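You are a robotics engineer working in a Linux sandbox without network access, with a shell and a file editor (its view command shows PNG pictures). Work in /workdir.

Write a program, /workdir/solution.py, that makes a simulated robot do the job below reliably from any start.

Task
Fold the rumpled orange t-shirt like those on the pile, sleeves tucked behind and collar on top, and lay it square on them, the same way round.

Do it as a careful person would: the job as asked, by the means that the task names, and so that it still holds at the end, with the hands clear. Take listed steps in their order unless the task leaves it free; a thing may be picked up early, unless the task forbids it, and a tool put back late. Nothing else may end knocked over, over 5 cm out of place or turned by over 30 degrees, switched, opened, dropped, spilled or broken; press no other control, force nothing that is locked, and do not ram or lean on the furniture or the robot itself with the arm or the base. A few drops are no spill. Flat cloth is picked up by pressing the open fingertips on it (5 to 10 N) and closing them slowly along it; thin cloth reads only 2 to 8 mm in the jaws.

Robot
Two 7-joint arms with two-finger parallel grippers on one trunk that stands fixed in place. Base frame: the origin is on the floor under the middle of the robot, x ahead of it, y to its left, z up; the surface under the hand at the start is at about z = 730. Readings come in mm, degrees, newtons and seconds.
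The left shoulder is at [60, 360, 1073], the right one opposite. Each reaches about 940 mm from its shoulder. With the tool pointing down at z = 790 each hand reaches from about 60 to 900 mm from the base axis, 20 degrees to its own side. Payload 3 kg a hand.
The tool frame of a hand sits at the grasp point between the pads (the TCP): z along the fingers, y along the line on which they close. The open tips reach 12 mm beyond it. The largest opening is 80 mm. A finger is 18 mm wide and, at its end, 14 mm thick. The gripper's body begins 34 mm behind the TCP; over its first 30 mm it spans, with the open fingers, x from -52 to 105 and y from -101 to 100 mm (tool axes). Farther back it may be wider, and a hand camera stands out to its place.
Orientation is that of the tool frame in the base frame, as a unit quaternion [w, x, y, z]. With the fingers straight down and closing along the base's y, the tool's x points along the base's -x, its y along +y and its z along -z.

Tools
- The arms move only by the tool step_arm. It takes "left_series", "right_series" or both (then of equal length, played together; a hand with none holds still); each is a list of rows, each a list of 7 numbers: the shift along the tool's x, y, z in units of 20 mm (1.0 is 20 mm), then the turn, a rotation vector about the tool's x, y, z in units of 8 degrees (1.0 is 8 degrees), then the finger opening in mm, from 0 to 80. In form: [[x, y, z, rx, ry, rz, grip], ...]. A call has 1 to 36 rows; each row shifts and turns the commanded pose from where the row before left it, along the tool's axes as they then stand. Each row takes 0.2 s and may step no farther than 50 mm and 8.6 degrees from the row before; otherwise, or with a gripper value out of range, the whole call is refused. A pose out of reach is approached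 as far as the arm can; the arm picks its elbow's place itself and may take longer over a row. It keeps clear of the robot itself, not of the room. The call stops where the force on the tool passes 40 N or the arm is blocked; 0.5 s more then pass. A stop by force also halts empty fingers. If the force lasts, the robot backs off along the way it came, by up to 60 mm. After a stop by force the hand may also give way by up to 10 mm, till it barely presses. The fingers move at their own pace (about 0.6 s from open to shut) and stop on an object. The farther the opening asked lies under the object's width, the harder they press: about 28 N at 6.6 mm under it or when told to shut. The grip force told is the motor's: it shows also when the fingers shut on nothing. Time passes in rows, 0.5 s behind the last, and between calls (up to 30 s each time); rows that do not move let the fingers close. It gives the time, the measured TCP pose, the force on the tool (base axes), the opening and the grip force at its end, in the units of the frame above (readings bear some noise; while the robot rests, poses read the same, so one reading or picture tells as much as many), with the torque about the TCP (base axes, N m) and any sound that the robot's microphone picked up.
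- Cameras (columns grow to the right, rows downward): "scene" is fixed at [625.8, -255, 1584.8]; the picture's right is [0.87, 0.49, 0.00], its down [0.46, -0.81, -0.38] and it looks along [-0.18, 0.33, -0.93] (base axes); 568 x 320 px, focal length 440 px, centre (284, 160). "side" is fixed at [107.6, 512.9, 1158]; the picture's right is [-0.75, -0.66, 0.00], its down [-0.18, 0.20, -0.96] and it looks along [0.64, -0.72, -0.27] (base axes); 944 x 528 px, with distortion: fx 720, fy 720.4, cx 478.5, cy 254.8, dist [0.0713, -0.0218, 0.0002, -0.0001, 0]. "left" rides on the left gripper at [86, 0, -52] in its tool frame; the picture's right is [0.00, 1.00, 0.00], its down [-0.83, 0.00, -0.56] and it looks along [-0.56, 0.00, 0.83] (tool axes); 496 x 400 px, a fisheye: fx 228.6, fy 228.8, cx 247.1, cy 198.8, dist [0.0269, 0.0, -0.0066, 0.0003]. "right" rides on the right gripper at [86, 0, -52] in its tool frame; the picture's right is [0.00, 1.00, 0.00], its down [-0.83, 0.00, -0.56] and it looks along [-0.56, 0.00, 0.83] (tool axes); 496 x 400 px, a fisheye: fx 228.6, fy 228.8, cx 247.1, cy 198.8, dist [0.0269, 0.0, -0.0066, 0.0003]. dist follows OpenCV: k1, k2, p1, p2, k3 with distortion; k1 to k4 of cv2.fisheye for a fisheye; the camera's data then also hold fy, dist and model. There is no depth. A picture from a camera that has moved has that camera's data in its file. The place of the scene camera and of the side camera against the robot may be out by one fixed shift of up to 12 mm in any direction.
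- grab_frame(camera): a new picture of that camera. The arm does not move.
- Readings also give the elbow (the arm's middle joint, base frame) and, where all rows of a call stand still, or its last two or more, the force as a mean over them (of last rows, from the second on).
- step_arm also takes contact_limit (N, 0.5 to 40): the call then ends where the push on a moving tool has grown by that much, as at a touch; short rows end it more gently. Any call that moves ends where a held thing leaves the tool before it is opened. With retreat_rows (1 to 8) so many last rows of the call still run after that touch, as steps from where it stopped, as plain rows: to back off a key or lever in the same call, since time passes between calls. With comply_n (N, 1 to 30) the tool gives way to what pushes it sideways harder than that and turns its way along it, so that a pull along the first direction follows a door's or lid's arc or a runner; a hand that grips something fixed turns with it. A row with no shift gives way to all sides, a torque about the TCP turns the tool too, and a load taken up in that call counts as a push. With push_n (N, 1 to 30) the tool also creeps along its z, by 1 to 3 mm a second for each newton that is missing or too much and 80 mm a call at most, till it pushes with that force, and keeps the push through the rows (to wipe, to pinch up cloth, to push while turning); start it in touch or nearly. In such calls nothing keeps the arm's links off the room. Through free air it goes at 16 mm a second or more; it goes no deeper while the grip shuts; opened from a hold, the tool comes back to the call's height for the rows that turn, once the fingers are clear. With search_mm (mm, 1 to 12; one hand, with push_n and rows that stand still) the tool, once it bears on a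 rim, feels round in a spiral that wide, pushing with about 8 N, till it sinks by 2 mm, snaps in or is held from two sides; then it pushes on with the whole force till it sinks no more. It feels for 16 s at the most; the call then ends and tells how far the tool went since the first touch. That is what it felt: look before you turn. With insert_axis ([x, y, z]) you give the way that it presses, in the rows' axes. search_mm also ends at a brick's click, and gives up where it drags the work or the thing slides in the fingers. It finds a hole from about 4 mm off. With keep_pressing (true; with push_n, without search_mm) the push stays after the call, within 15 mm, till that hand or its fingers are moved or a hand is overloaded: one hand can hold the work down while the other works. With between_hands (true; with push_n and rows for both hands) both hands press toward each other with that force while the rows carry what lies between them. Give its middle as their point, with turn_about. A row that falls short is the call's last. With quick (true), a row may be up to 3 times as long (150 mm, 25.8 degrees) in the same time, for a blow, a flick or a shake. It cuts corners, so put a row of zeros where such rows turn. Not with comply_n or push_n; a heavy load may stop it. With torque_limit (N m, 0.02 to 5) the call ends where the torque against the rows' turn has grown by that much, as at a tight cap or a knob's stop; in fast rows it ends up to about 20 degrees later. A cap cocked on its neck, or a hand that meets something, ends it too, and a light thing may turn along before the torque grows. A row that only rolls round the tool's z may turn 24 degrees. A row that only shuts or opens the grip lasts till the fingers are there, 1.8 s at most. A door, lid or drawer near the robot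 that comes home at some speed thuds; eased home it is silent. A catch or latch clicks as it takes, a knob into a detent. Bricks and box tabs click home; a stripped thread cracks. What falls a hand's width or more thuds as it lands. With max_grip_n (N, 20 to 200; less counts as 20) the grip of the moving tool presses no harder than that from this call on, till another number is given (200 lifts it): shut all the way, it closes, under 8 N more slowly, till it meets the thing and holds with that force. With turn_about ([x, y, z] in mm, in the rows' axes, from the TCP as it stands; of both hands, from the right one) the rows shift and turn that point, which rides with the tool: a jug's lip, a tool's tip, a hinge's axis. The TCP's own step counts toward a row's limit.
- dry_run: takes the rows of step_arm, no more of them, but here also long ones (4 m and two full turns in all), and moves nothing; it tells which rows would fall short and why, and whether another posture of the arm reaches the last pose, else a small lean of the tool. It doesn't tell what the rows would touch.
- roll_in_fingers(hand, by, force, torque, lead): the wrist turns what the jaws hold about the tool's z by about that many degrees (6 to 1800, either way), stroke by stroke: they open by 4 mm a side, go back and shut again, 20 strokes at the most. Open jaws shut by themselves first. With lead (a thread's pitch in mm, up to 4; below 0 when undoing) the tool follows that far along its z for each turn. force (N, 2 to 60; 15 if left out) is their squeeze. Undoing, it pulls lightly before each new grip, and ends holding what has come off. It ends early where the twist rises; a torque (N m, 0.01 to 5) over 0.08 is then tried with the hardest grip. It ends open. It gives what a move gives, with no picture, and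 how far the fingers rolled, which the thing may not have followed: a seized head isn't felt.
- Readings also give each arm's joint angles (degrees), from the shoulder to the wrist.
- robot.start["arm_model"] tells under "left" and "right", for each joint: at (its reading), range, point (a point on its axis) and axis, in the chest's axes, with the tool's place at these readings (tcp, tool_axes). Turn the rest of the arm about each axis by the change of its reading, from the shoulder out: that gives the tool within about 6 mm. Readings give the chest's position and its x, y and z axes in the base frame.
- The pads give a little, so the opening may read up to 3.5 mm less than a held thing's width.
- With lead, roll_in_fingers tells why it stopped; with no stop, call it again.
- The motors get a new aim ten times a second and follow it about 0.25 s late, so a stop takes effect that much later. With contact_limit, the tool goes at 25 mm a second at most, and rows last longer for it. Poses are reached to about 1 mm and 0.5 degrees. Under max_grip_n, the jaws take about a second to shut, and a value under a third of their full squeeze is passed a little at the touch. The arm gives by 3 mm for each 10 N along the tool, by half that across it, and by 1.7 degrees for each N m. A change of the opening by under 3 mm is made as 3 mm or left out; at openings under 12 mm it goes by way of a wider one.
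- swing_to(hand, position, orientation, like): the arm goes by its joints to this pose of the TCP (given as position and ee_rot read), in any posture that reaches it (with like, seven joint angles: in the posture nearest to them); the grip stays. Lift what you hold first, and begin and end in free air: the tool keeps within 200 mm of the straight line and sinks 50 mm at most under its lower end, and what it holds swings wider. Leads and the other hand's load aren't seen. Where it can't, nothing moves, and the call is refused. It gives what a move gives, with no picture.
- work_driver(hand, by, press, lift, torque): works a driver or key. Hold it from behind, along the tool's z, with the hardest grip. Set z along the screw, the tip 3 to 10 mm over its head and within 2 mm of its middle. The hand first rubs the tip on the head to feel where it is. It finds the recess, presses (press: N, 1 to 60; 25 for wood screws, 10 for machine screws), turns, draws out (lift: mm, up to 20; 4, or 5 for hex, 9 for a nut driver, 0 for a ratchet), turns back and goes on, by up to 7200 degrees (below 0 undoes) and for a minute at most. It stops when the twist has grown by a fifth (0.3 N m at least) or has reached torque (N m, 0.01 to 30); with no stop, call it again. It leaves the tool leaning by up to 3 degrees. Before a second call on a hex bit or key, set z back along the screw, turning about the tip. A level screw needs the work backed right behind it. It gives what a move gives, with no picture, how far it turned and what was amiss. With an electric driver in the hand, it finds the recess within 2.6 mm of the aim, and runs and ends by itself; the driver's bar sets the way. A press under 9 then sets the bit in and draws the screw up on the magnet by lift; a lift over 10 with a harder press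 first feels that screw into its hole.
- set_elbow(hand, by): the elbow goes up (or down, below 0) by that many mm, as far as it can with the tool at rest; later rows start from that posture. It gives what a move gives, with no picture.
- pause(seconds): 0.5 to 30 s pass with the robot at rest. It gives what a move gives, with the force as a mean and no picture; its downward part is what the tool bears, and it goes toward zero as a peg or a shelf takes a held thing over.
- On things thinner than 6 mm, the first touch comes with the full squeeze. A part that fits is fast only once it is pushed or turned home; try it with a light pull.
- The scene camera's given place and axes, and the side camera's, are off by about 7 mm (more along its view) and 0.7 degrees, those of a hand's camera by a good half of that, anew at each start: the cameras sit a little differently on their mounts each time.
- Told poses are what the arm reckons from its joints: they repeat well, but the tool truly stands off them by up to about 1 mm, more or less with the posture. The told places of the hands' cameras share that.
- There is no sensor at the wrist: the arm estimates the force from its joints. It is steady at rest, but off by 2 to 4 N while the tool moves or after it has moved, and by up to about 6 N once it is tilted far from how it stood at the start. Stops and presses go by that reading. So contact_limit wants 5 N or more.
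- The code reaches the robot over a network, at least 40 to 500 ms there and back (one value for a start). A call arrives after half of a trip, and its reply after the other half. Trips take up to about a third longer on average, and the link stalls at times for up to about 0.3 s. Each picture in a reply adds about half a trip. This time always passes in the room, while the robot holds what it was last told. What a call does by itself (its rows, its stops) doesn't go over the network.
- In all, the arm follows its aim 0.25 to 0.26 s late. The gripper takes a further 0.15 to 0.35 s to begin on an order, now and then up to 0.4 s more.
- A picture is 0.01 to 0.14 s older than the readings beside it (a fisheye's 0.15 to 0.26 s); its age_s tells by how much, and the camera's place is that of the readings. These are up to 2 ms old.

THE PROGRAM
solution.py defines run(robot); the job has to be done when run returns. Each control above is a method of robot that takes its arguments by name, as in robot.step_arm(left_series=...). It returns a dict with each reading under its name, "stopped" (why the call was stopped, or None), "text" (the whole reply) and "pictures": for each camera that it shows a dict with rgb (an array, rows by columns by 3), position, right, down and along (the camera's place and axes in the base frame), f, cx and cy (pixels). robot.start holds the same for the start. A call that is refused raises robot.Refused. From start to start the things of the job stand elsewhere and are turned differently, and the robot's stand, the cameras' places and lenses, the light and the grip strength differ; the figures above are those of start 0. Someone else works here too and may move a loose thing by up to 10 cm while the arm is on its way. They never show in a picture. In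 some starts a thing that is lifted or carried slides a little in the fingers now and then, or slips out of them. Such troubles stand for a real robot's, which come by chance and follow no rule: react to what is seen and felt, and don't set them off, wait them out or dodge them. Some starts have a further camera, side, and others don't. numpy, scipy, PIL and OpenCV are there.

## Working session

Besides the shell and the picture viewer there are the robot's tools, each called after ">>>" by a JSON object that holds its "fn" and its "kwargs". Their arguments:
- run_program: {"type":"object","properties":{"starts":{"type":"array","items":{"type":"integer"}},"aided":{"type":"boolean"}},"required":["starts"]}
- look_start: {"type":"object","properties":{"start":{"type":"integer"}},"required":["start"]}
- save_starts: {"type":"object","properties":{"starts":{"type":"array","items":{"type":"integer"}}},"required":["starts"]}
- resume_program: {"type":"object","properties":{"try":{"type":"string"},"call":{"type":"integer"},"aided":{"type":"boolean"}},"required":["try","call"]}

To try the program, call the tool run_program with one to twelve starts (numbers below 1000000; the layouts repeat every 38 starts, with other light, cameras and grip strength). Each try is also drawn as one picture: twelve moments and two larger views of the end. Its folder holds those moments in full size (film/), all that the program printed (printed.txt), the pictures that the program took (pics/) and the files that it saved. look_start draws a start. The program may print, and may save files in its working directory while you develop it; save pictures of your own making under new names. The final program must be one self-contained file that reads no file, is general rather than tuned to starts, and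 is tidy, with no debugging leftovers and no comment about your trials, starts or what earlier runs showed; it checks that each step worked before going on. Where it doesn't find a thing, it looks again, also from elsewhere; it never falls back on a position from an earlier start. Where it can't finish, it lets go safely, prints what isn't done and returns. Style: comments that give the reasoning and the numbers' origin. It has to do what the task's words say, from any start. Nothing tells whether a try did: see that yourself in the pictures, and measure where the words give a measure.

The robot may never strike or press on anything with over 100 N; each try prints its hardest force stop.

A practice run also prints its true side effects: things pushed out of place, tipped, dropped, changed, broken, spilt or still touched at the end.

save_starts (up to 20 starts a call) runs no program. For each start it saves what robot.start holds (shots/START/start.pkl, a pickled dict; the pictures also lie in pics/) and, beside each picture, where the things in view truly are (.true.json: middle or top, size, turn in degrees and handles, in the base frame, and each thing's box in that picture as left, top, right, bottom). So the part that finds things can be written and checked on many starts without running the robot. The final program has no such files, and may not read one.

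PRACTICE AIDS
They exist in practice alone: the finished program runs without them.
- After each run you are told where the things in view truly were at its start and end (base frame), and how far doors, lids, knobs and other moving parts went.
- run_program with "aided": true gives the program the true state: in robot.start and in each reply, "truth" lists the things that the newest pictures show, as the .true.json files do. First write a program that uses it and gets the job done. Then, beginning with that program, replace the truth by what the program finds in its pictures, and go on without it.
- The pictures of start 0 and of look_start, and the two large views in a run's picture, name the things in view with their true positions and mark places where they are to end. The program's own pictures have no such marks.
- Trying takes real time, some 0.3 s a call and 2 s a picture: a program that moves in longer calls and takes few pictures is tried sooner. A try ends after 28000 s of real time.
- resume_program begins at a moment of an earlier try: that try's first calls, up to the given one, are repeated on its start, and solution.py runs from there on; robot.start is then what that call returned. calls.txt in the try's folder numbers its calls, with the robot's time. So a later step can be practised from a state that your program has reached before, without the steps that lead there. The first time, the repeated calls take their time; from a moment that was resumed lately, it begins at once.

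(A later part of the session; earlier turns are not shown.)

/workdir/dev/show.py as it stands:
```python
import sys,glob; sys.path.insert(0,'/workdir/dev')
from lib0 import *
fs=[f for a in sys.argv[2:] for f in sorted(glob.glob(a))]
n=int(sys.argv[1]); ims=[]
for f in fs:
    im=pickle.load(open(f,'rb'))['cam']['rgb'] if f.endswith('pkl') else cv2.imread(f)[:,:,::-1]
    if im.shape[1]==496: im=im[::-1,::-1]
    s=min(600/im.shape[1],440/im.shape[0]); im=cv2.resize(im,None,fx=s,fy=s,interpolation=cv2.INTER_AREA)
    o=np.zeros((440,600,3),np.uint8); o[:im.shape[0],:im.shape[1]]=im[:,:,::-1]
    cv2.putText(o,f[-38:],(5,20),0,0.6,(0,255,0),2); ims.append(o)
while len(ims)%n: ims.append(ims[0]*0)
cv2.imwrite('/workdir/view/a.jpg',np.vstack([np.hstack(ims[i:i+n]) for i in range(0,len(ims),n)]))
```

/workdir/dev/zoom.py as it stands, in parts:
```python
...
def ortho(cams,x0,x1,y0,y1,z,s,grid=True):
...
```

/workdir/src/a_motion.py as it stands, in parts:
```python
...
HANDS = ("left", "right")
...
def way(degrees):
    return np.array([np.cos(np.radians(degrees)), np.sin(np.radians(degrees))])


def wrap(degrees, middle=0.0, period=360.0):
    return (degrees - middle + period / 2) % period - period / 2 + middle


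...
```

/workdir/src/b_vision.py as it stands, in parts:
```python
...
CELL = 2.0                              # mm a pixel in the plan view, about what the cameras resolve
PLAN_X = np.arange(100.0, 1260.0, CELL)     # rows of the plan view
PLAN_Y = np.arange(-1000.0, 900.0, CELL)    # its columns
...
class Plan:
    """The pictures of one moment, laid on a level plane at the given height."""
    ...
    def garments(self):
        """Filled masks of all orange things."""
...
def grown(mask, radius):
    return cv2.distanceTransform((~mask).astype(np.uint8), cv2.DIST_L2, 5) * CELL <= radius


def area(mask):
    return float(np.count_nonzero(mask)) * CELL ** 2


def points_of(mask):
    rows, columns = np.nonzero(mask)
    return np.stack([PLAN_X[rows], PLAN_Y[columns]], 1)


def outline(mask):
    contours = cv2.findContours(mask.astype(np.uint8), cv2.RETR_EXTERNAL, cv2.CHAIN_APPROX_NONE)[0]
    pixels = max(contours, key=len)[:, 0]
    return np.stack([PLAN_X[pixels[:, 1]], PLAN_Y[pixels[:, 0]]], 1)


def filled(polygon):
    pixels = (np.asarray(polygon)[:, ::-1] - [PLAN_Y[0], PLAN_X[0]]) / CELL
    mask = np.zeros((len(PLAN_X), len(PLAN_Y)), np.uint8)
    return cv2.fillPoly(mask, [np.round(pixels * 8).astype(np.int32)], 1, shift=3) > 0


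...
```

View /workdir/view/a.jpg

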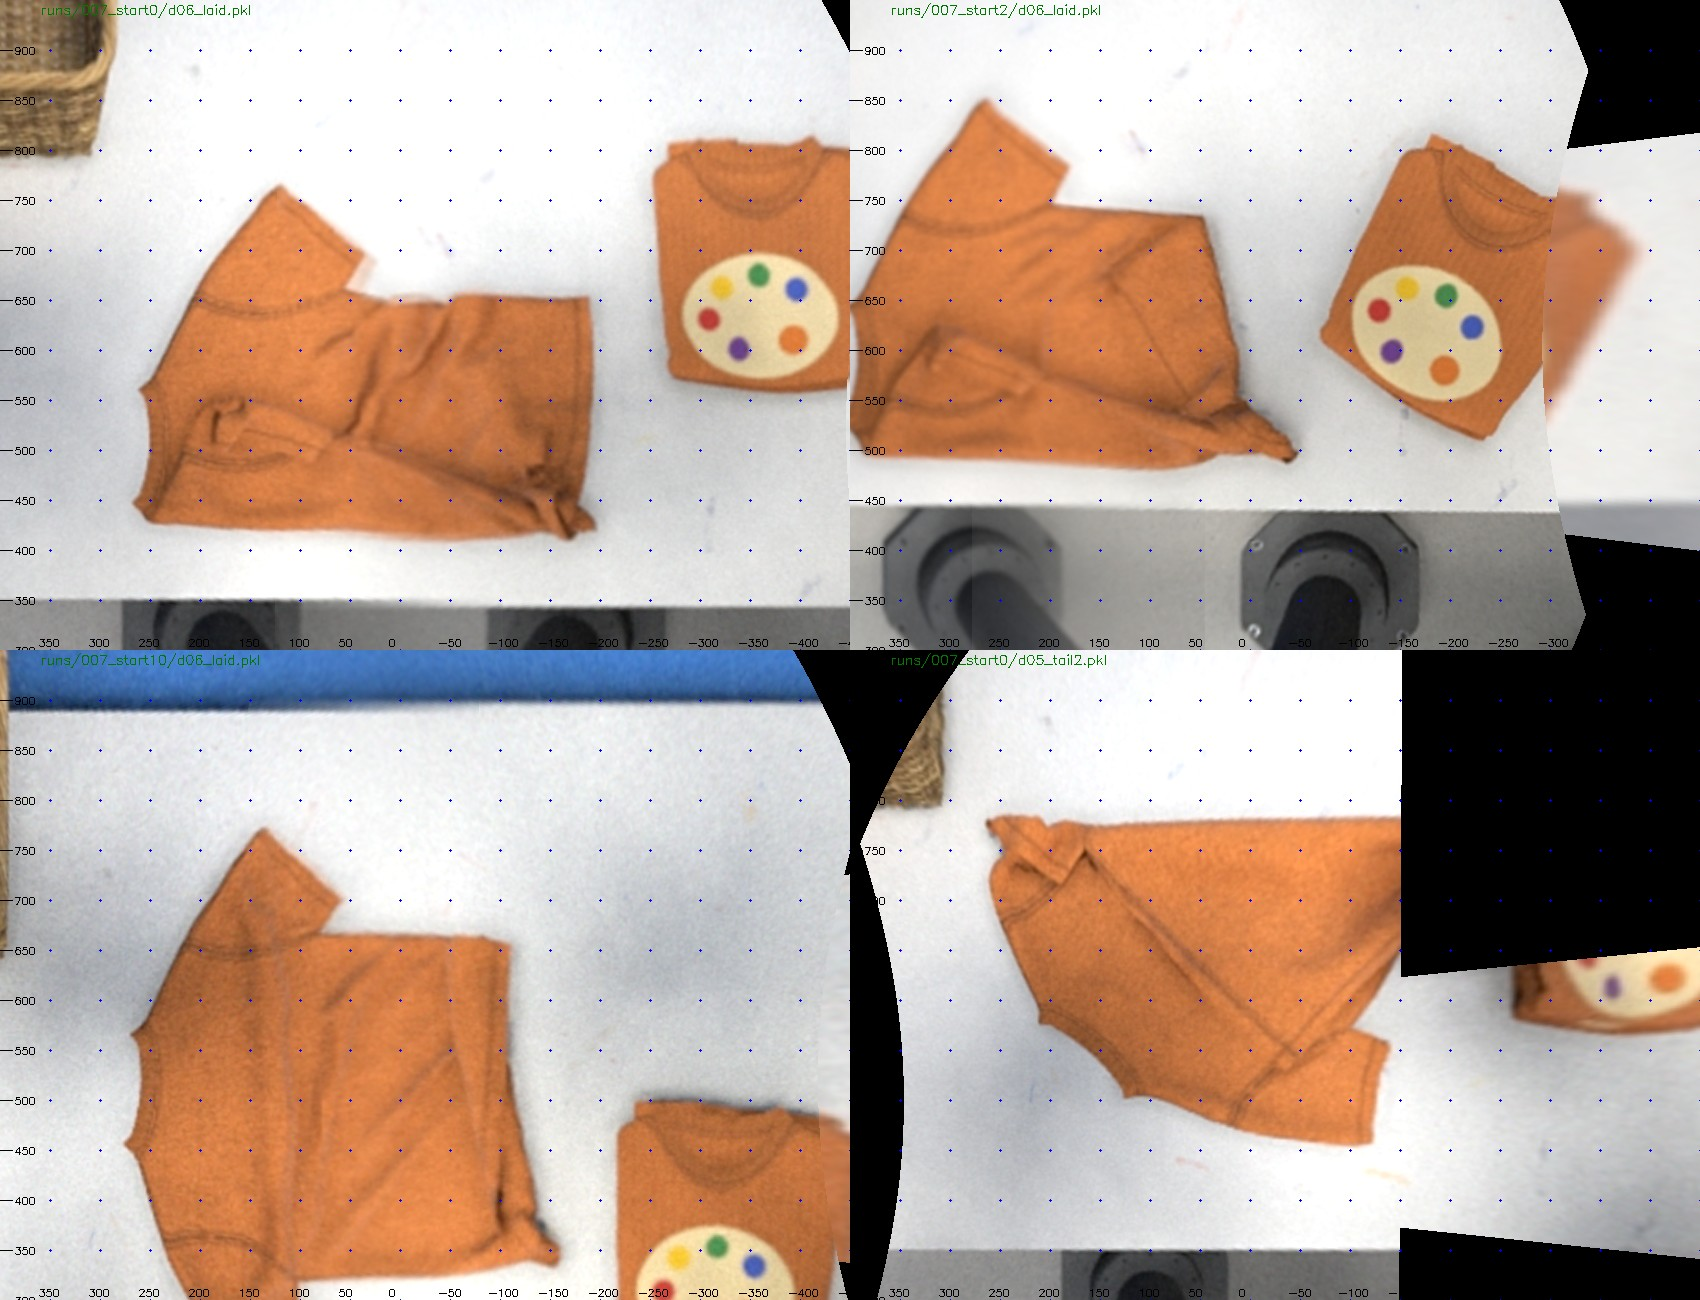

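```bash
cd /workdir && cat > dev/layouts.py <<'E'
import json,glob,numpy as np,pickle
def layout(n):
    seen={}
    for f in sorted(glob.glob(f'/workdir/shots/{n}/pics/*.true.json')):
        d=json.load(open(f)); d=d if isinstance(d,list) else d.get('things',d)
        for t in d:
            k=t['name']+(str(round(t['centre'][2])) if 'folded' in t['name'] else '')
            seen.setdefault(k,t)
    return seen
if __name__=='__main__':
    s=layout(0)
    for k,t in s.items(): print(k,{a:b for a,b in t.items() if a!='box'})
E
python3 dev/layouts.py; ls dev; grep -h "^near" runs/007*/printed.txt
```

```text
orange t-shirt {'name': 'orange t-shirt', 'centre': [641.0, -54.0, 756.0], 'corners': [[758.0, -28.0, 733.0], [639.0, 95.0, 738.0], [515.0, -78.0, 735.0], [638.0, -188.0, 760.0]], 'top_z': 810.0, 'own_corners': [[585.0, -73.0, 736.0], [614.0, -28.0, 732.0], [649.0, -88.0, 731.0], [650.0, 91.0, 737.0]], 'lies_open': 0.2, 'neck': [684.0, -19.0, 732.0]}
folded orange t-shirt761 {'name': 'folded orange t-shirt', 'centre': [686.0, -355.0, 761.0], 'size': [215.0, 244.0, 21.0], 'yaw': -89.0, 'tilt': 0, 'foot_top_z': [751.0, 771.0]}
folded orange t-shirt740 {'name': 'folded orange t-shirt', 'centre': [684.0, -363.0, 740.0], 'size': [215.0, 244.0, 21.0], 'yaw': -92.0, 'tilt': 0, 'foot_top_z': [728.0, 752.0]}
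build.sh
fake.py
layouts.py
lib0.py
mont.py
show.py
summ.py
v1.py
v2.py
v3.py
v4.py
zoom.py
near 338.0 y0 -225.0 variant 0
near 432.0 y0 -227.0 variant 8
near 190.0 y0 -183.0 variant 4
near 488.0 y0 -147.0 variant 6
near 356.0 y0 -449.0 variant 3
near 384.0 y0 -299.0 variant 8
near 454.0 y0 -59.0 variant 8
near 236.0 y0 -105.0 variant 8
near 186.0 y0 -71.0 variant 3
near 284.0 y0 -273.0 variant 10
near 194.0 y0 -407.0 variant 10
near 384.0 y0 -167.0 variant 7
```

```bash
cd /workdir && cat >> dev/layouts.py <<'E'
    import sys
    exec(open('/workdir/src/a_motion.py').read()+open('/workdir/src/b_vision.py').read())
    for n in range(38):
        s=layout(n); p=[t for k,t in s.items() if 'folded' in k]; p.sort(key=lambda t:-t['centre'][2])
        st=pickle.load(open(f'/workdir/shots/{n}/start.pkl','rb'))
        plan=Plan([st['pictures'][h] for h in HANDS],730.)
        blue=(plan.yellow<-0.25)[:,(PLAN_Y>-500)&(PLAN_Y<300)].mean(1)>0.3
        far=PLAN_X[np.argmax(blue&(PLAN_X>700))]
        t=p[0] if p else None
        if t:
            c=np.array(t['centre'][:2]); a=way(t['yaw']+90); b=way(t['yaw']+180)
            cs=np.array([c+i*122*a+j*107*b for i in(-1,1) for j in(-1,1)])
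            print(n,'near',int(far-700),'pile',c.astype(int),'dir',int(t['yaw']+90),'ymax',int(cs[:,1].max()),'xmin',int(cs[:,0].min()),'xmax',int(cs[:,0].max()),'Rfar',int(np.linalg.norm(c+122*a-[60,-360])),'Rnear',int(np.linalg.norm(c-122*a-[60,-360])),'Lnearleft',int(np.linalg.norm(c-122*a+85*b-[60,360])),'heap',np.array(s['orange t-shirt']['centre'][:2]).astype(int))
E
python3 dev/layouts.py | tail -38
```

```text
folded orange t-shirt740 {'name': 'folded orange t-shirt', 'centre': [684.0, -363.0, 740.0], 'size': [215.0, 244.0, 21.0], 'yaw': -92.0, 'tilt': 0, 'foot_top_z': [728.0, 752.0]}
0 near 340 pile [ 686 -355] dir 1 ymax -245 xmin 562 xmax 809 Rfar 748 Rnear 504 Lnearleft 807 heap [641 -54]
1 near 432 pile [ 703 -377] dir 31 ymax -222 xmin 543 xmax 862 Rfar 748 Rnear 544 Lnearleft 879 heap [646  -4]
2 near 456 pile [ 668 -204] dir -28 ymax -52 xmin 510 xmax 825 Rfar 722 Rnear 543 Lnearleft 691 heap [684 121]
3 near 280 pile [ 583 -421] dir 18 ymax -281 xmin 433 xmax 732 Rfar 639 Rnear 418 Lnearleft 830 heap [551 -83]
4 near 324 pile [ 672 -410] dir -18 ymax -270 xmin 522 xmax 821 Rfar 733 Rnear 496 Lnearleft 834 heap [ 594 -147]
5 near 380 pile [ 625 -501] dir 5 ymax -383 xmin 494 xmax 755 Rfar 698 Rnear 468 Lnearleft 899 heap [ 621 -206]
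6 near 186 pile [ 484 -540] dir 10 ymax -413 xmin 345 xmax 622 Rfar 566 Rnear 364 Lnearleft 885 heap [ 441 -205]
7 near 386 pile [ 614 -321] dir -31 ymax -166 xmin 454 xmax 773 Rfar 659 Rnear 460 Lnearleft 735 heap [606 -45]
8 near 296 pile [ 668 -239] dir -2 ymax -127 xmin 542 xmax 793 Rfar 739 Rnear 501 Lnearleft 706 heap [582  54]
9 near 342 pile [ 682 -355] dir -5 ymax -237 xmin 551 xmax 812 Rfar 743 Rnear 500 Lnearleft 801 heap [545  66]
10 near 190 pile [ 381 -311] dir -3 ymax -197 xmin 253 xmax 508 Rfar 444 Rnear 206 Lnearleft 614 heap [430  43]
11 near 488 pile [ 801 -301] dir -28 ymax -149 xmin 643 xmax 958 Rfar 848 Rnear 643 Lnearleft 855 heap [741  81]
13 near 360 pile [ 650 -586] dir 16 ymax -449 xmin 503 xmax 796 Rfar 732 Rnear 539 Lnearleft 1004 heap [ 615 -205]
14 near 240 pile [ 490 -420] dir -8 ymax -297 xmin 354 xmax 625 Rfar 556 Rnear 312 Lnearleft 750 heap [ 551 -117]
15 near 336 pile [ 576 -468] dir 14 ymax -334 xmin 431 xmax 720 Rfar 639 Rnear 420 Lnearleft 861 heap [598 -35]
16 near 384 pile [ 568 -424] dir 1 ymax -314 xmin 444 xmax 691 Rfar 633 Rnear 391 Lnearleft 799 heap [ 721 -154]
17 near 190 pile [ 405 -424] dir 21 ymax -280 xmin 252 xmax 557 Rfar 459 Rnear 254 Lnearleft 774 heap [437 -80]
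18 near 240 pile [ 482 -465] dir -22 ymax -320 xmin 328 xmax 635 Rfar 555 Rnear 314 Lnearleft 778 heap [ 537 -193]
19 near 404 pile [ 733 -364] dir 12 ymax -233 xmin 591 xmax 874 Rfar 792 Rnear 554 Lnearleft 855 heap [670 -47]
20 near 386 pile [ 638 -348] dir -3 ymax -234 xmin 510 xmax 765 Rfar 699 Rnear 456 Lnearleft 769 heap [610  20]
21 near 450 pile [ 760 -403] dir 16 ymax -266 xmin 613 xmax 906 Rfar 817 Rnear 587 Lnearleft 907 heap [683  47]
22 near 390 pile [ 746 -331] dir -27 ymax -180 xmin 588 xmax 903 Rfar 795 Rnear 583 Lnearleft 832 heap [662  72]
23 near 284 pile [ 588 -497] dir -19 ymax -356 xmin 437 xmax 738 Rfar 667 Rnear 423 Lnearleft 858 heap [ 496 -123]
24 near 290 pile [ 668 -465] dir -16 ymax -328 xmin 521 xmax 814 Rfar 738 Rnear 495 Lnearleft 876 heap [583 -81]
25 near 246 pile [ 459 -276] dir -28 ymax -124 xmin 301 xmax 616 Rfar 507 Rnear 323 Lnearleft 602 heap [467  -2]
26 near 240 pile [ 479 -245] dir 10 ymax -118 xmin 340 xmax 617 Rfar 556 Rnear 313 Lnearleft 612 heap [557  51]
27 near 294 pile [ 626 -390] dir -18 ymax -250 xmin 476 xmax 775 Rfar 685 Rnear 450 Lnearleft 790 heap [557  17]
28 near 190 pile [ 391 -209] dir -12 ymax -78 xmin 249 xmax 532 Rfar 467 Rnear 275 Lnearleft 514 heap [441  58]
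29 near 238 pile [ 580 -500] dir -11 ymax -371 xmin 439 xmax 720 Rfar 660 Rnear 416 Lnearleft 860 heap [447 -43]
30 near 388 pile [ 763 -345] dir -2 ymax -233 xmin 637 xmax 888 Rfar 824 Rnear 581 Lnearleft 848 heap [625  17]
31 near 342 pile [ 631 -445] dir -7 ymax -323 xmin 496 xmax 765 Rfar 699 Rnear 455 Lnearleft 842 heap [586  31]
32 near 390 pile [ 718 -432] dir -27 ymax -281 xmin 560 xmax 875 Rfar 777 Rnear 549 Lnearleft 884 heap [ 623 -114]
33 near 406 pile [ 749 -349] dir -29 ymax -196 xmin 590 xmax 907 Rfar 797 Rnear 586 Lnearleft 848 heap [648 -56]
34 near 400 pile [ 592 -444] dir 19 ymax -303 xmin 441 xmax 742 Rfar 648 Rnear 434 Lnearleft 856 heap [625  -2]
35 near 336 pile [ 680 -269] dir -20 ymax -126 xmin 528 xmax 831 Rfar 736 Rnear 522 Lnearleft 736 heap [571  76]
36 near 382 pile [ 692 -453] dir 24 ymax -305 xmin 537 xmax 846 Rfar 744 Rnear 539 Lnearleft 923 heap [653  13]
37 near 346 pile [ 647 -403] dir 8 ymax -280 xmin 511 xmax 782 Rfar 708 Rnear 470 Lnearleft 831 heap [596 -75]
```

```bash
cd /workdir && cat > dev/t1.py <<'E'
import sys,re; sys.path.insert(0,'/workdir/dev')
from zoom import *
ims=[]
for n in (0,2,3,10,11,13,26,16,1,6,7,28):
    d=f'/workdir/runs/007_start{n}/'
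    txt=open(d+'printed.txt').read().split('\n')
    i=[k for k,l in enumerate(txt) if l.startswith('tail ')][0]
    tip=np.array(re.findall(r'-?\d+\.?\d*',txt[i])[:2],float)
    own=eval(re.search(r'own_corners=(\[\[.*?\]\])',txt[i-1]).group(1))
    x0,x1,y0,y1=tip[0]-130,tip[0]+130,tip[1]-60,tip[1]+200; s=1.6
    im=ortho(pickle.load(open(d+'d03_tail.pkl','rb')),x0,x1,y0,y1,735,s,False)
    for k,p in enumerate(own):
        q=(int((y1-p[1])*s),int((x1-p[0])*s)); cv2.circle(im,q,3,(255,0,0),-1); cv2.putText(im,f'{k}:{p[2]}',q,0,0.45,(255,0,0),1)
    cv2.circle(im,(int((y1-tip[1])*s),int((x1-tip[0])*s)),3,(0,160,0),-1)
    cv2.putText(im,str(n),(5,20),0,0.6,(0,120,0),2); ims.append(im[:415,:415])
cv2.imwrite('/workdir/view/a.jpg',np.vstack([np.hstack(ims[i:i+4]) for i in range(0,12,4)]))
E
python3 dev/t1.py
```

```text
(no output)
```

View /workdir/view/a.jpg

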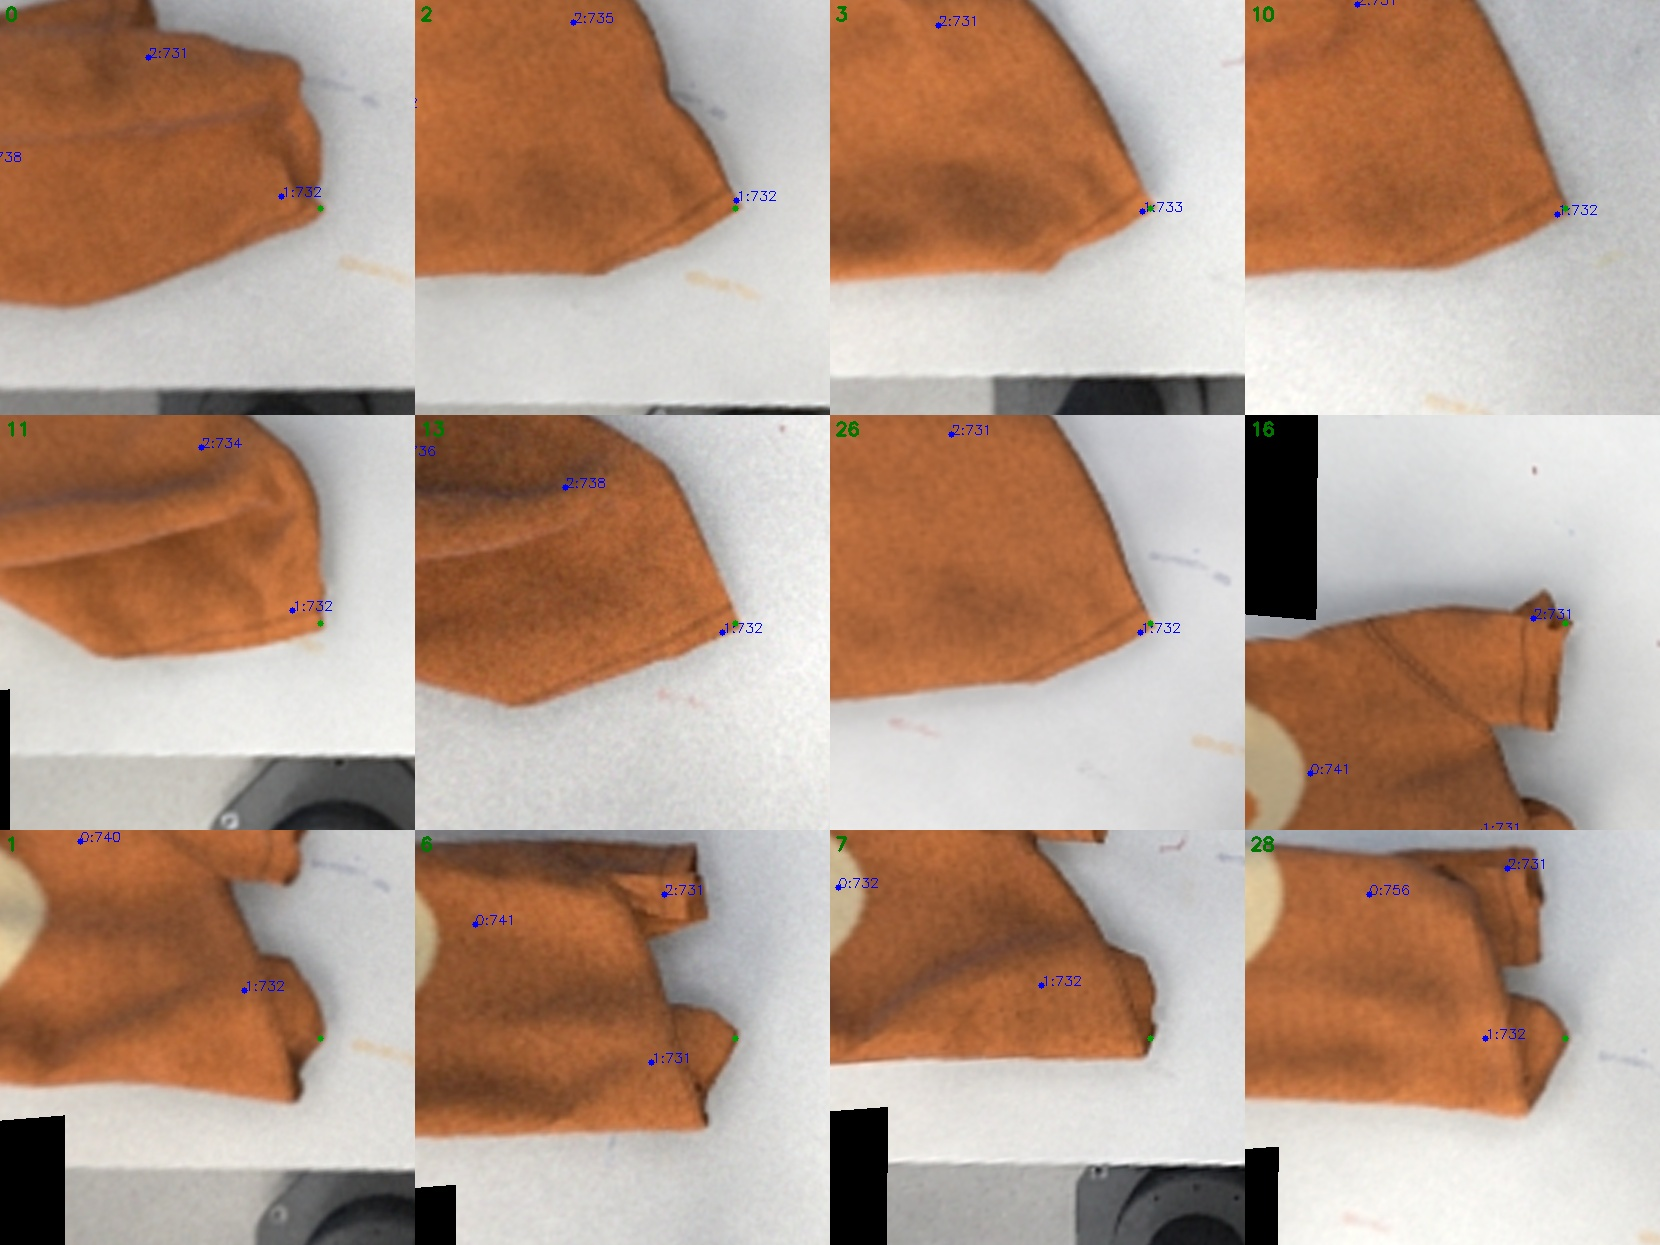

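```bash
cd /workdir && for n in 0 2 3 10 11 13 26 16 1 6 7 28; do echo -n "$n: "; grep -h "^tail " runs/007_start$n/printed.txt; done; cut -c1-230 runs/007_start2/printed.txt; python3 dev/show.py 4 runs/007_start{0,2,10,3}/pics/02*side.png runs/007_start{0,2,10,3}/pics/03*side.png runs/007_start{0,2,10,3,11,13}/pics/020_left.png
```

```text
0: tail [ 456. -118.] [-0.47981973 -0.8773671 ] 421.35329594059186
2: tail [564.  -2.] [-0.31036766 -0.9506166 ] 417.0516754552126
3: tail [ 404. -116.] [-0.30285958 -0.95303519] 418.1124489895033
10: tail [ 398. -120.] [-0.30380667 -0.9527337 ] 423.3198554284927
11: tail [582. -72.] [-0.56566797 -0.8246331 ] 400.6136917280786
13: tail [ 482. -134.] [-0.33929529 -0.94067992] 435.14967539916654
26: tail [402. -54.] [-0.28204461 -0.95940129] 420.18168689270595
16: tail [664. -58.] [ 0.52072399 -0.85372509] 374.4609058366441
1: tail [538. -58.] [-0.11618988 -0.99322702] 363.35261110937404
6: tail [428. -70.] [ 0.24158674 -0.97037923] 371.7060801224537
7: tail [482. -64.] [-0.54924111 -0.83566393] 373.9741301213227
28: tail [406.  18.] [ 0.14819928 -0.98895752] 382.65771911722885
#1 [3s t=1.9] step_arm 6  | l [480.5, 190.7, 1219.6] F[0.4, 0.5, 1.5] w80.0 | r [479.8, -329.1, 1220.0] F[1.1, 2.0, 1.1] w80.0 
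#2 pic left corners=[[774, 200, 733], [609, 250, 738], [584, 39, 735], [746, 2, 760]] top_z=810 own_corners=[[643, 77, 736], [648, 130, 732], [706, 94, 731], [621, 253, 737]] lies_open=0.2 neck=[704, 172, 732]
#3 pic right corners=[[774, 200, 733], [609, 250, 738], [584, 39, 735], [746, 2, 760]] top_z=810 own_corners=[[643, 77, 736], [648, 130, 732], [706, 94, 731], [621, 253, 737]] lies_open=0.2 neck=[704, 172, 732]
near 454.0 y0 -59.0 variant 8
#4 [12s t=5.4] step_arm 6  | r [450.0, -450.5, 1100.5] F[0.1, 0.7, -0.1] w80.0 
#5 [27s t=9.0] step_arm 13  | l [621.4, 227.1, 751.6] F[0.2, 0.7, 2.7] w44.0 
#6 [48s t=10.2] step_arm 2  | l [621.0, 226.9, 744.7] F[1.9, 0.8, 8.8] w43.8 
#7 [100s t=14.0] step_arm 5  | l [621.9, 227.0, 744.4] F[1.5, 1.3, 13.1] w3.6 
#8 [197s t=18.7] step_arm 19  | l [626.0, -32.8, 1332.8] F[1.4, 1.5, -1.1] w3.6 
#9 [275s t=23.2] step_arm 17  | l [622.7, 410.9, 1019.8] F[0.7, -0.8, 0.6] w3.6 | r [623.5, 30.4, 1058.4] F[2.0, 1.3, 0.1] w80.0 
#10 pic right corners=[[704, 61, 736], [624, 435, 1014], [614, 434, 1016], [571, -10, 739]] top_z=1024 own_corners=[[627, 222, 732], [569, -3, 732], [680, 99, 735], [624, 435, 1014]] lies_open=0.32 neck=[623, 356, 760]
tail [564.  -2.] [-0.31036766 -0.9506166 ] 417.0516754552126
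#11 [328s t=26.8] step_arm 9  | r [570.0, 14.9, 750.3] F[2.6, 1.2, 2.2] w44.0 
#12 [347s t=28.1] step_arm 2  | r [571.2, 18.4, 745.4] F[-1.3, -0.4, 5.8] w44.0 
#13 [443s t=35.4] step_arm 5  | r [571.5, 18.0, 745.0] F[1.5, -0.8, 11.5] w4.2 
#14 [478s t=39.0] step_arm 14  | l [524.3, 420.7, 1129.3] F[1.9, -1.5, 0.1] w3.6 | r [526.3, -79.0, 1124.2] F[1.2, 1.4, -1.0] w4.0 
#15 pic left corners=[[525, 445, 1124], [516, 444, 1126], [521, -95, 1113], [527, -97, 1110]] top_z=1133 own_corners=[[501, 118, 875], [527, -94, 1120], [533, 60, 766], [525, 445, 1124]] lies_open=0.2 neck=[522, 322, 878]
#16 pic side corners=[[525, 445, 1124], [516, 444, 1126], [521, -95, 1113], [527, -97, 1110]] top_z=1133 own_corners=[[501, 118, 875], [527, -94, 1120], [539, 60, 767], [525, 445, 1124]] lies_open=0.2 neck=[526, 322, 878]
#17 [516s t=43.4] step_arm 12  | l [843.4, 419.6, 860.0] F[1.6, 1.1, 1.2] w3.6 | r [844.1, -76.9, 861.6] F[0.2, 1.1, -0.6] w4.0 
#18 pic left corners=[[847, -94, 846], [845, 444, 855], [691, 376, 732], [566, 46, 732]] top_z=864 own_corners=[[667, 118, 753], [845, -92, 856], [565, 56, 731], [845, 444, 855]] lies_open=0.54 neck=[661, 323, 732]
#19 pic right corners=[[847, -94, 846], [845, 444, 855], [691, 376, 732], [566, 46, 732]] top_z=864 own_corners=[[667, 118, 753], [845, -92, 856], [565, 56, 731], [845, 444, 855]] lies_open=0.54 neck=[661, 323, 732]
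#20 [567s t=46.3] step_arm 3  | l [843.9, 371.6, 779.5] F[-0.7, 0.3, 1.8] w3.6 | r [843.5, -78.9, 799.6] F[0.0, 1.6, -1.3] w4.0 
#21 [580s t=48.0] step_arm 1  | l [844.1, 371.1, 780.1] F[0.3, 0.6, 0.7] w60.2 
#22 [598s t=50.9] step_arm 10  | l [615.2, 251.1, 1079.7] F[1.2, 1.7, 0.0] w80.0 
#23 pic left corners=[[875, 411, 740], [691, 376, 732], [566, 46, 732], [847, -95, 784]] top_z=799 own_corners=[[667, 118, 753], [845, -93, 794], [565, 56, 731], [875, 412, 732]] lies_open=0.6 neck=[662, 323, 732]
tail2 [566.  52.] [-0.78815273 -0.61547971]
#24 [628s t=56.4] step_arm 20  | l [581.5, 64.6, 751.0] F[1.2, 0.5, 1.7] w44.0 
#25 [635s t=57.6] step_arm 2  | l [582.2, 63.7, 744.5] F[-1.0, -0.1, 6.5] w43.8 
#26 [698s t=65.7] step_arm 5  | l [582.6, 63.4, 744.3] F[0.6, 0.3, 10.1] w4.2 
#27 [737s t=71.8] step_arm 26  | l [883.2, 315.6, 1272.2] F[-0.7, -2.2, 2.1] w4.0 | r [879.3, -37.5, 1189.2] F[2.2, 1.1, 1.1] w3.8 
#28 pic side corners=[[922, -19, 1175], [879, 386, 1085], [879, 386, 1085], [874, -47, 1176]] top_z=1276 own_corners=[[934, 138, 957], [874, -47, 1176], [875, 330, 1261], [944, 259, 771]] lies_open=0.15 neck=[889, 369, 1029]
#29 [773s t=77.4] step_arm 21  | l [344.9, 320.3, 779.2] F[2.5, -0.3, 2.1] w4.0 | r [435.0, -38.6, 764.7] F[1.3, 2.3, 0.8] w3.8 
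#30 pic side corners=[[734, 42, 745], [647, 401, 732], [329, 336, 773], [423, -52, 750]] top_z=782 own_corners=[[666, 143, 750], [424, -50, 760], [333, 333, 775], [848, 271, 734]] lies_open=0.79 neck=[588, 390, 732]
#31 [798s t=81.1] step_arm 11  | l [604.0, 314.4, 763.5] F[2.2, 0.1, 3.1] w4.0 | r [523.7, -38.4, 759.5] F[0.7, 0.8, -0.6] w3.8 
#32 [810s t=83.0] step_arm 1  | l [604.3, 315.9, 765.1] F[1.6, 0.2, 0.7] w50.0 | r [524.6, -39.3, 760.2] F[0.4, 1.7, 0.1] w50.2 
#33 [820s t=85.6] step_arm 9  | l [608.5, 376.4, 1129.9] F[2.1, 0.3, -0.7] w80.0 | r [608.6, -55.0, 1129.8] F[0.8, 0.5, -0.3] w80.0 
#34 pic left corners=[[848, 271, 734], [501, 386, 746], [496, -47, 734], [736, 42, 741]] top_z=771 own_corners=[[667, 142, 751], [496, -47, 734], [591, 325, 758], [848, 271, 734]] lies_open=0.58 neck=[588, 391, 732]
#35 pic right corners=[[848, 271, 734], [501, 386, 746], [496, -47, 734], [736, 42, 741]] top_z=771 own_corners=[[667, 142, 751], [496, -47, 734], [591, 325, 758], [848, 271, 734]] lies_open=0.58 neck=[588, 391, 732]
```

View /workdir/view/a.jpg

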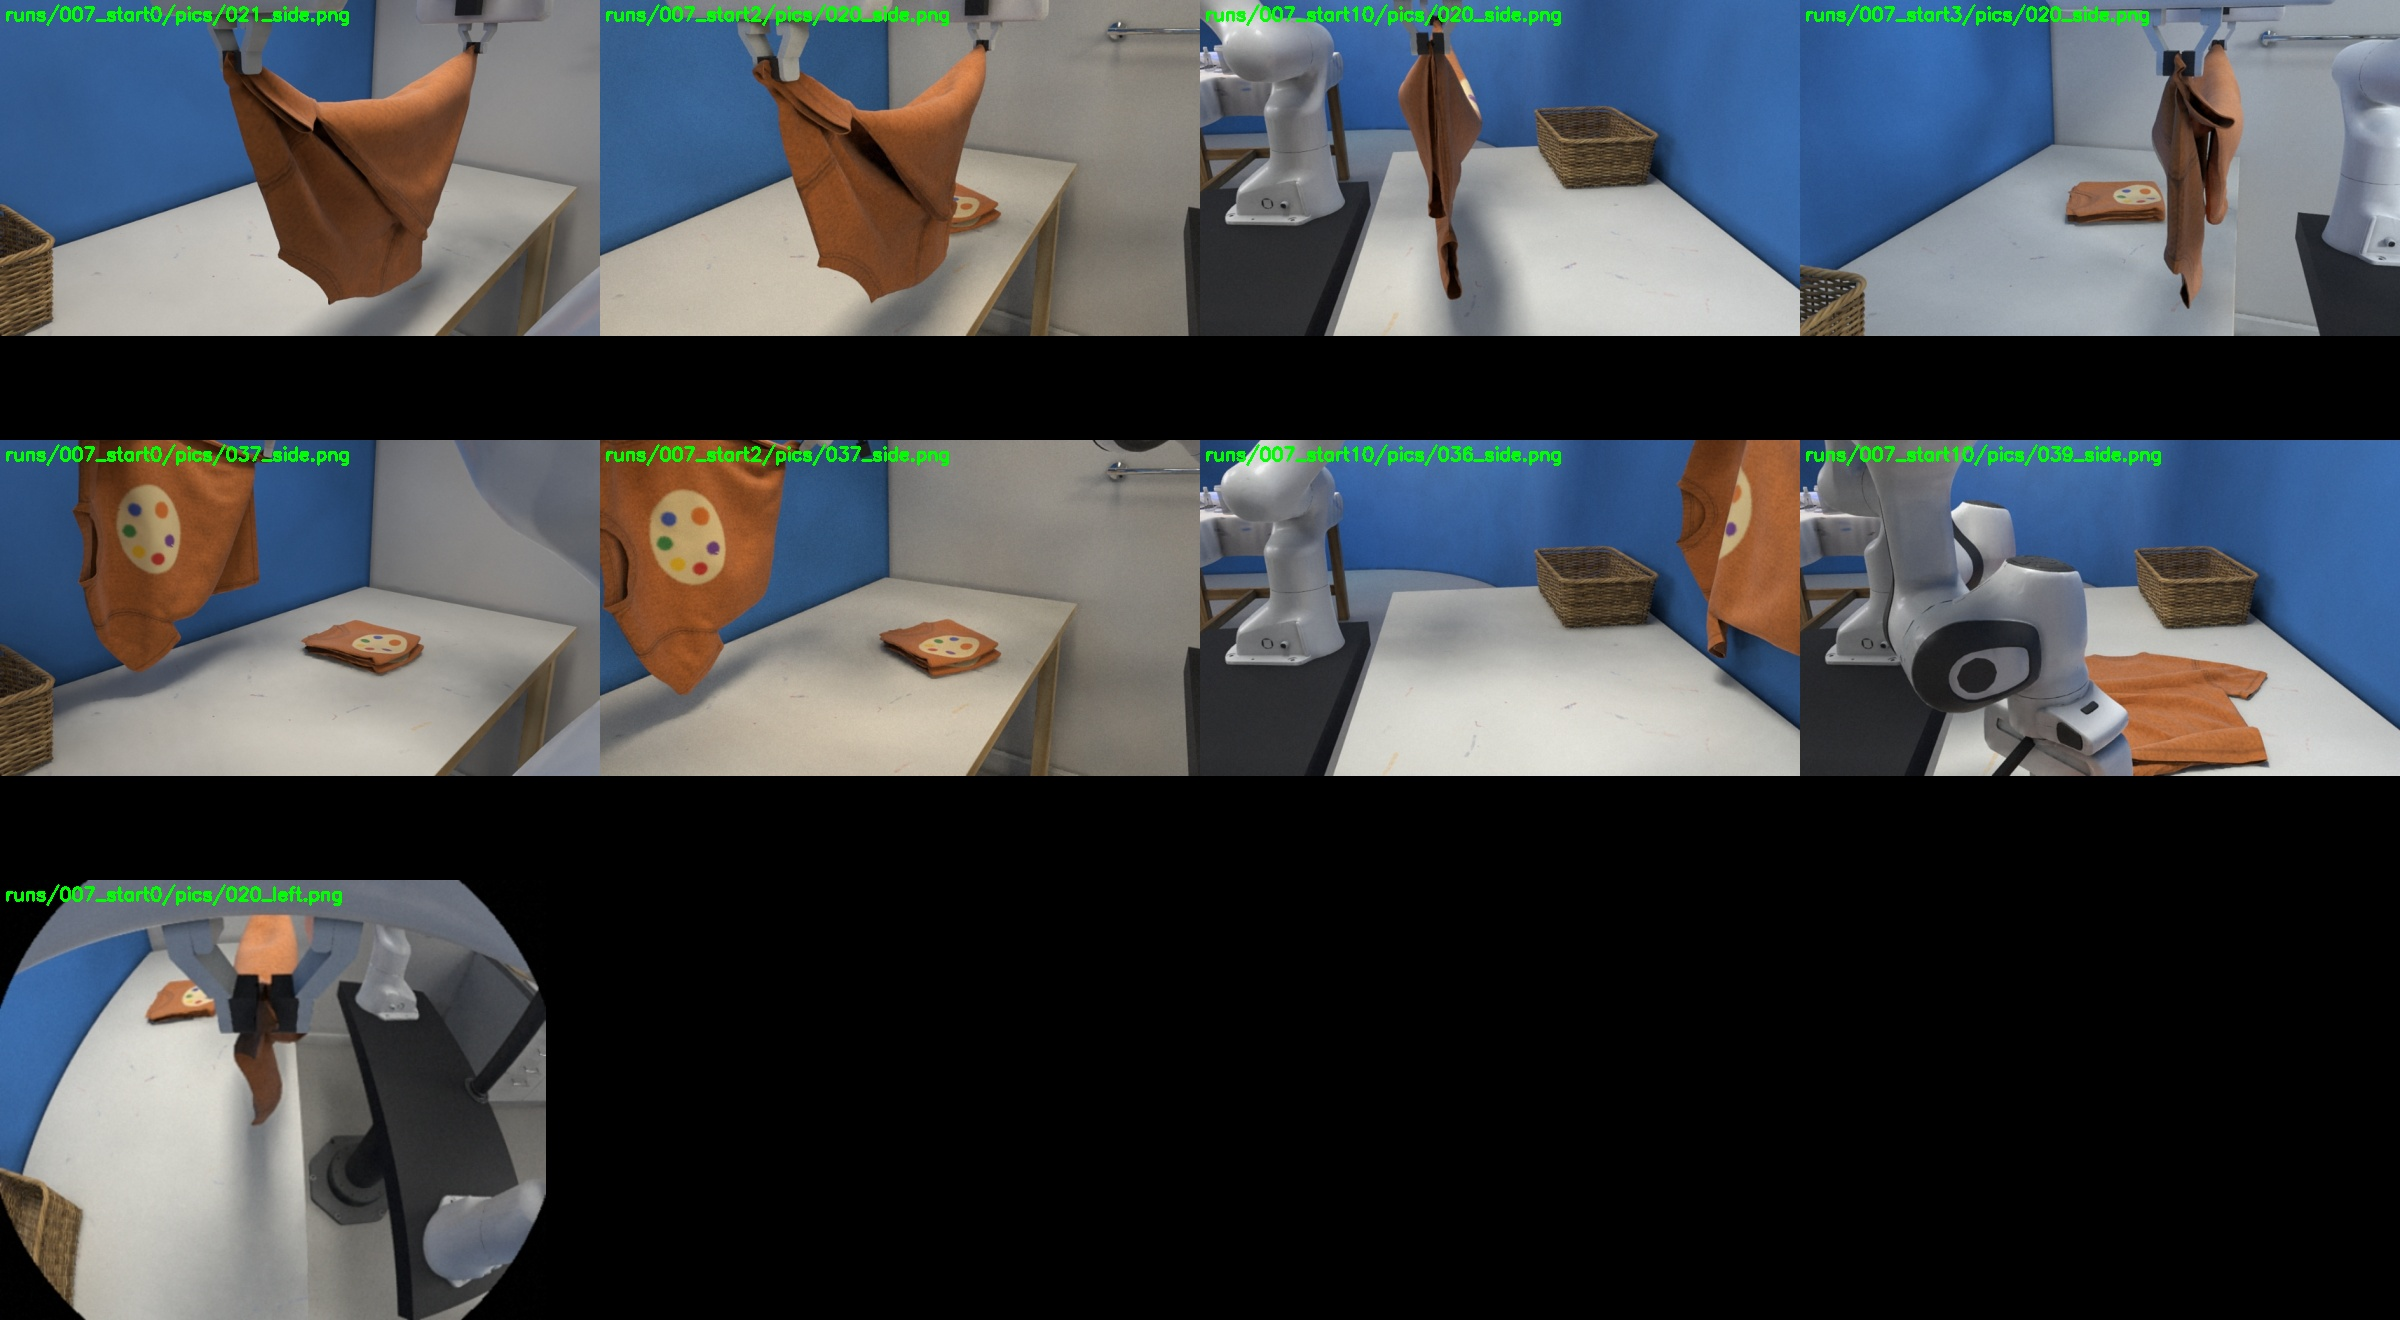

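```bash
cd /workdir && cat > src/b2_shape.py <<'E'

# ---------------------------------------------------------------- the shirt's cut

# Measured on the shirt lying flat, in mm: (down from the collar, out from the middle line).
LENGTH, HALF_WIDTH = 455.0, 155.0
NECK, SHOULDER_SEAM, SLEEVE_TIP = (0.0, 56.0), (58.0, 150.0), (137.0, 263.0)
CUFF_END, ARMPIT = (222.0, 193.0), (203.0, 155.0)
HALF_CUT = np.array([(14.0, 0.0), (11.0, 35.0), NECK, (14.0, 68.0), SHOULDER_SEAM, (95.0, 213.0), SLEEVE_TIP,
                     CUFF_END, ARMPIT, (LENGTH, HALF_WIDTH), (LENGTH, 0.0)])
CUT = np.vstack([HALF_CUT, HALF_CUT[-2:0:-1] * [1, -1]])


def resampled(polygon, step=5.0):
    """Evenly spaced points of a closed outline, with their outward normals."""
    x, y = np.asarray(polygon, float).T
    if np.sum(x * np.roll(y, -1) - y * np.roll(x, -1)) < 0:
        x, y = x[::-1], y[::-1]
    x, y = np.append(x, x[0]), np.append(y, y[0])
    run = np.concatenate([[0], np.cumsum(np.hypot(np.diff(x), np.diff(y)))])
    at = np.arange(0, run[-1], step)
    points = np.stack([np.interp(at, run, x), np.interp(at, run, y)], 1)
    along = np.roll(points, -2, 0) - np.roll(points, 2, 0)
    along /= np.linalg.norm(along, axis=1, keepdims=True) + 1e-9
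    return points, along[:, ::-1] * [1, -1]


def turned(degrees):
    c, s = way(degrees)
    return np.array([[c, -s], [s, c]])


class Lie:
    """Where the cut lies best in an outline, of which only a part has to match."""

    def __init__(self, mask, cut=CUT, weights=None):
        self.mask = mask
        self.rim, self.normals = resampled(outline(mask))
        self.cut, self.cut_normals = resampled(cut)
        # Straight sides and hem match any fold line, so the shaped upper edge counts for more.
        self.weights = np.where(self.cut[:, 0] < CUFF_END[0] + 2, 1.0, 0.35)
        self.tree = cKDTree(self.rim)
        found = [self._refined(*guess) for guess in self._voted()]
        self.score, self.angle, self.origin, self.matched = max(found, key=lambda f: f[0])

    def _voted(self):
        """Each pair of points with like normals votes for the shift that joins them."""
        peaks = []
        for angle in range(0, 360, 4):
            rotation = turned(angle)
            i, j = np.nonzero(self.cut_normals @ rotation.T @ self.normals.T > np.cos(np.radians(12)))
            shifts = self.rim[j] - self.cut[i] @ rotation.T
            cells = np.floor((shifts - shifts.min(0)) / 6).astype(int)
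            votes = np.zeros(cells.max(0) + 1, np.float32)
            np.add.at(votes, tuple(cells.T), self.weights[i])
            votes = cv2.GaussianBlur(votes, (0, 0), 1.0)
            best = np.unravel_index(np.argmax(votes), votes.shape)
            peaks.append((votes[best], angle, shifts.min(0) + (np.array(best) + 0.5) * 6))
        return [p[1:] for p in sorted(peaks, key=lambda p: -p[0])[:14]]

    def _refined(self, angle, origin):
        for spread in (14, 12, 10, 8, 7, 6, 6, 6):
            arms, normals = self.cut @ turned(angle).T, self.cut_normals @ turned(angle).T
            distance, j = self.tree.query(arms + origin)
            matched = np.exp(-(distance / spread) ** 2 / 2) * (np.sum(normals * self.normals[j], 1) > 0.85)
            share = (matched * self.weights)[:, None]
            rows = np.column_stack([normals, (arms[:, 0] * normals[:, 1] - arms[:, 1] * normals[:, 0]) / 200])
            error = np.sum((self.rim[j] - arms - origin) * normals, 1)
            step = np.linalg.solve(rows.T @ (rows * share) + 0.5 * np.eye(3), (rows * share).T @ error)
            origin, angle = origin + step[:2], angle + np.degrees(step[2] / 200)
        # Folds only take cloth inward, so what lies outside the cut speaks against a match.
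        spilled = area(self.mask & ~grown(filled(self.cut @ turned(angle).T + origin), 12))
        return 5.0 * np.sum(share) - spilled / 150, wrap(angle), origin, matched

    def place(self, down, out):
        return self.origin + turned(self.angle) @ [down, out]

    def local(self, points):
        return (np.asarray(points) - self.origin) @ turned(self.angle)
E
cat > dev/t2.py <<'E'
import sys,glob,pickle,time; import numpy as np,cv2
from scipy.spatial import cKDTree
exec(''.join(open('/workdir/src/'+f).read() for f in('a_motion.py','b_vision.py','b2_shape.py')))
ims=[]
for f in [f for a in sys.argv[1:] for f in sorted(glob.glob(a))]:
    plan=Plan(pickle.load(open(f,'rb')),735.)
    g=plan.garments(); m=max(g,key=lambda m:area(m))
    t=time.time(); L=Lie(m); print(f,round(L.score),round(L.angle),L.origin.round(),round(time.time()-t,2))
    im=np.clip(plan.colour*200,0,255).astype(np.uint8)[:,:,::-1].copy()
    px=lambda p:np.round((np.asarray(p,float)[...,::-1]-[PLAN_Y[0],PLAN_X[0]])/CELL).astype(np.int32)
    for p,k in zip(L.cut@turned(L.angle).T+L.origin,L.matched): cv2.circle(im,tuple(px(p).tolist()),1,(0,160,0) if k>.5 else (255,0,0),-1)
    c=px(points_of(m).mean(0)); im=cv2.copyMakeBorder(im,200,200,200,200,0)[c[1]:c[1]+400,c[0]:c[0]+400][::-1,::-1].copy()
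    cv2.putText(im,f[-28:],(5,15),0,0.45,(0,120,0),1); ims.append(im)
while len(ims)%4: ims.append(ims[0]*0)
cv2.imwrite('/workdir/view/a.jpg',np.vstack([np.hstack(ims[i:i+4]) for i in range(0,len(ims),4)]))
E
python3 dev/t2.py 'runs/007*/d05*.pkl' 'runs/007*/d06*.pkl'
```

```text
runs/007_start0/d05_tail2.pkl 506 -43 [536. 167.] 0.25
runs/007_start1/d05_tail2.pkl 225 -42 [801. 138.] 0.25
runs/007_start10/d05_tail2.pkl 592 -45 [485. 209.] 0.23
runs/007_start11/d05_tail2.pkl 578 -46 [703. 238.] 0.23
runs/007_start2/d05_tail2.pkl 536 -44 [649. 333.] 0.22
runs/007_start0/d06_laid.pkl 627 -91 [504. 264.] 0.21
runs/007_start1/d06_laid.pkl 292 -170 [722.   7.] 0.18
runs/007_start10/d06_laid.pkl 518 -91 [508. 277.] 0.24
runs/007_start2/d06_laid.pkl 568 -91 [586. 405.] 0.21
```

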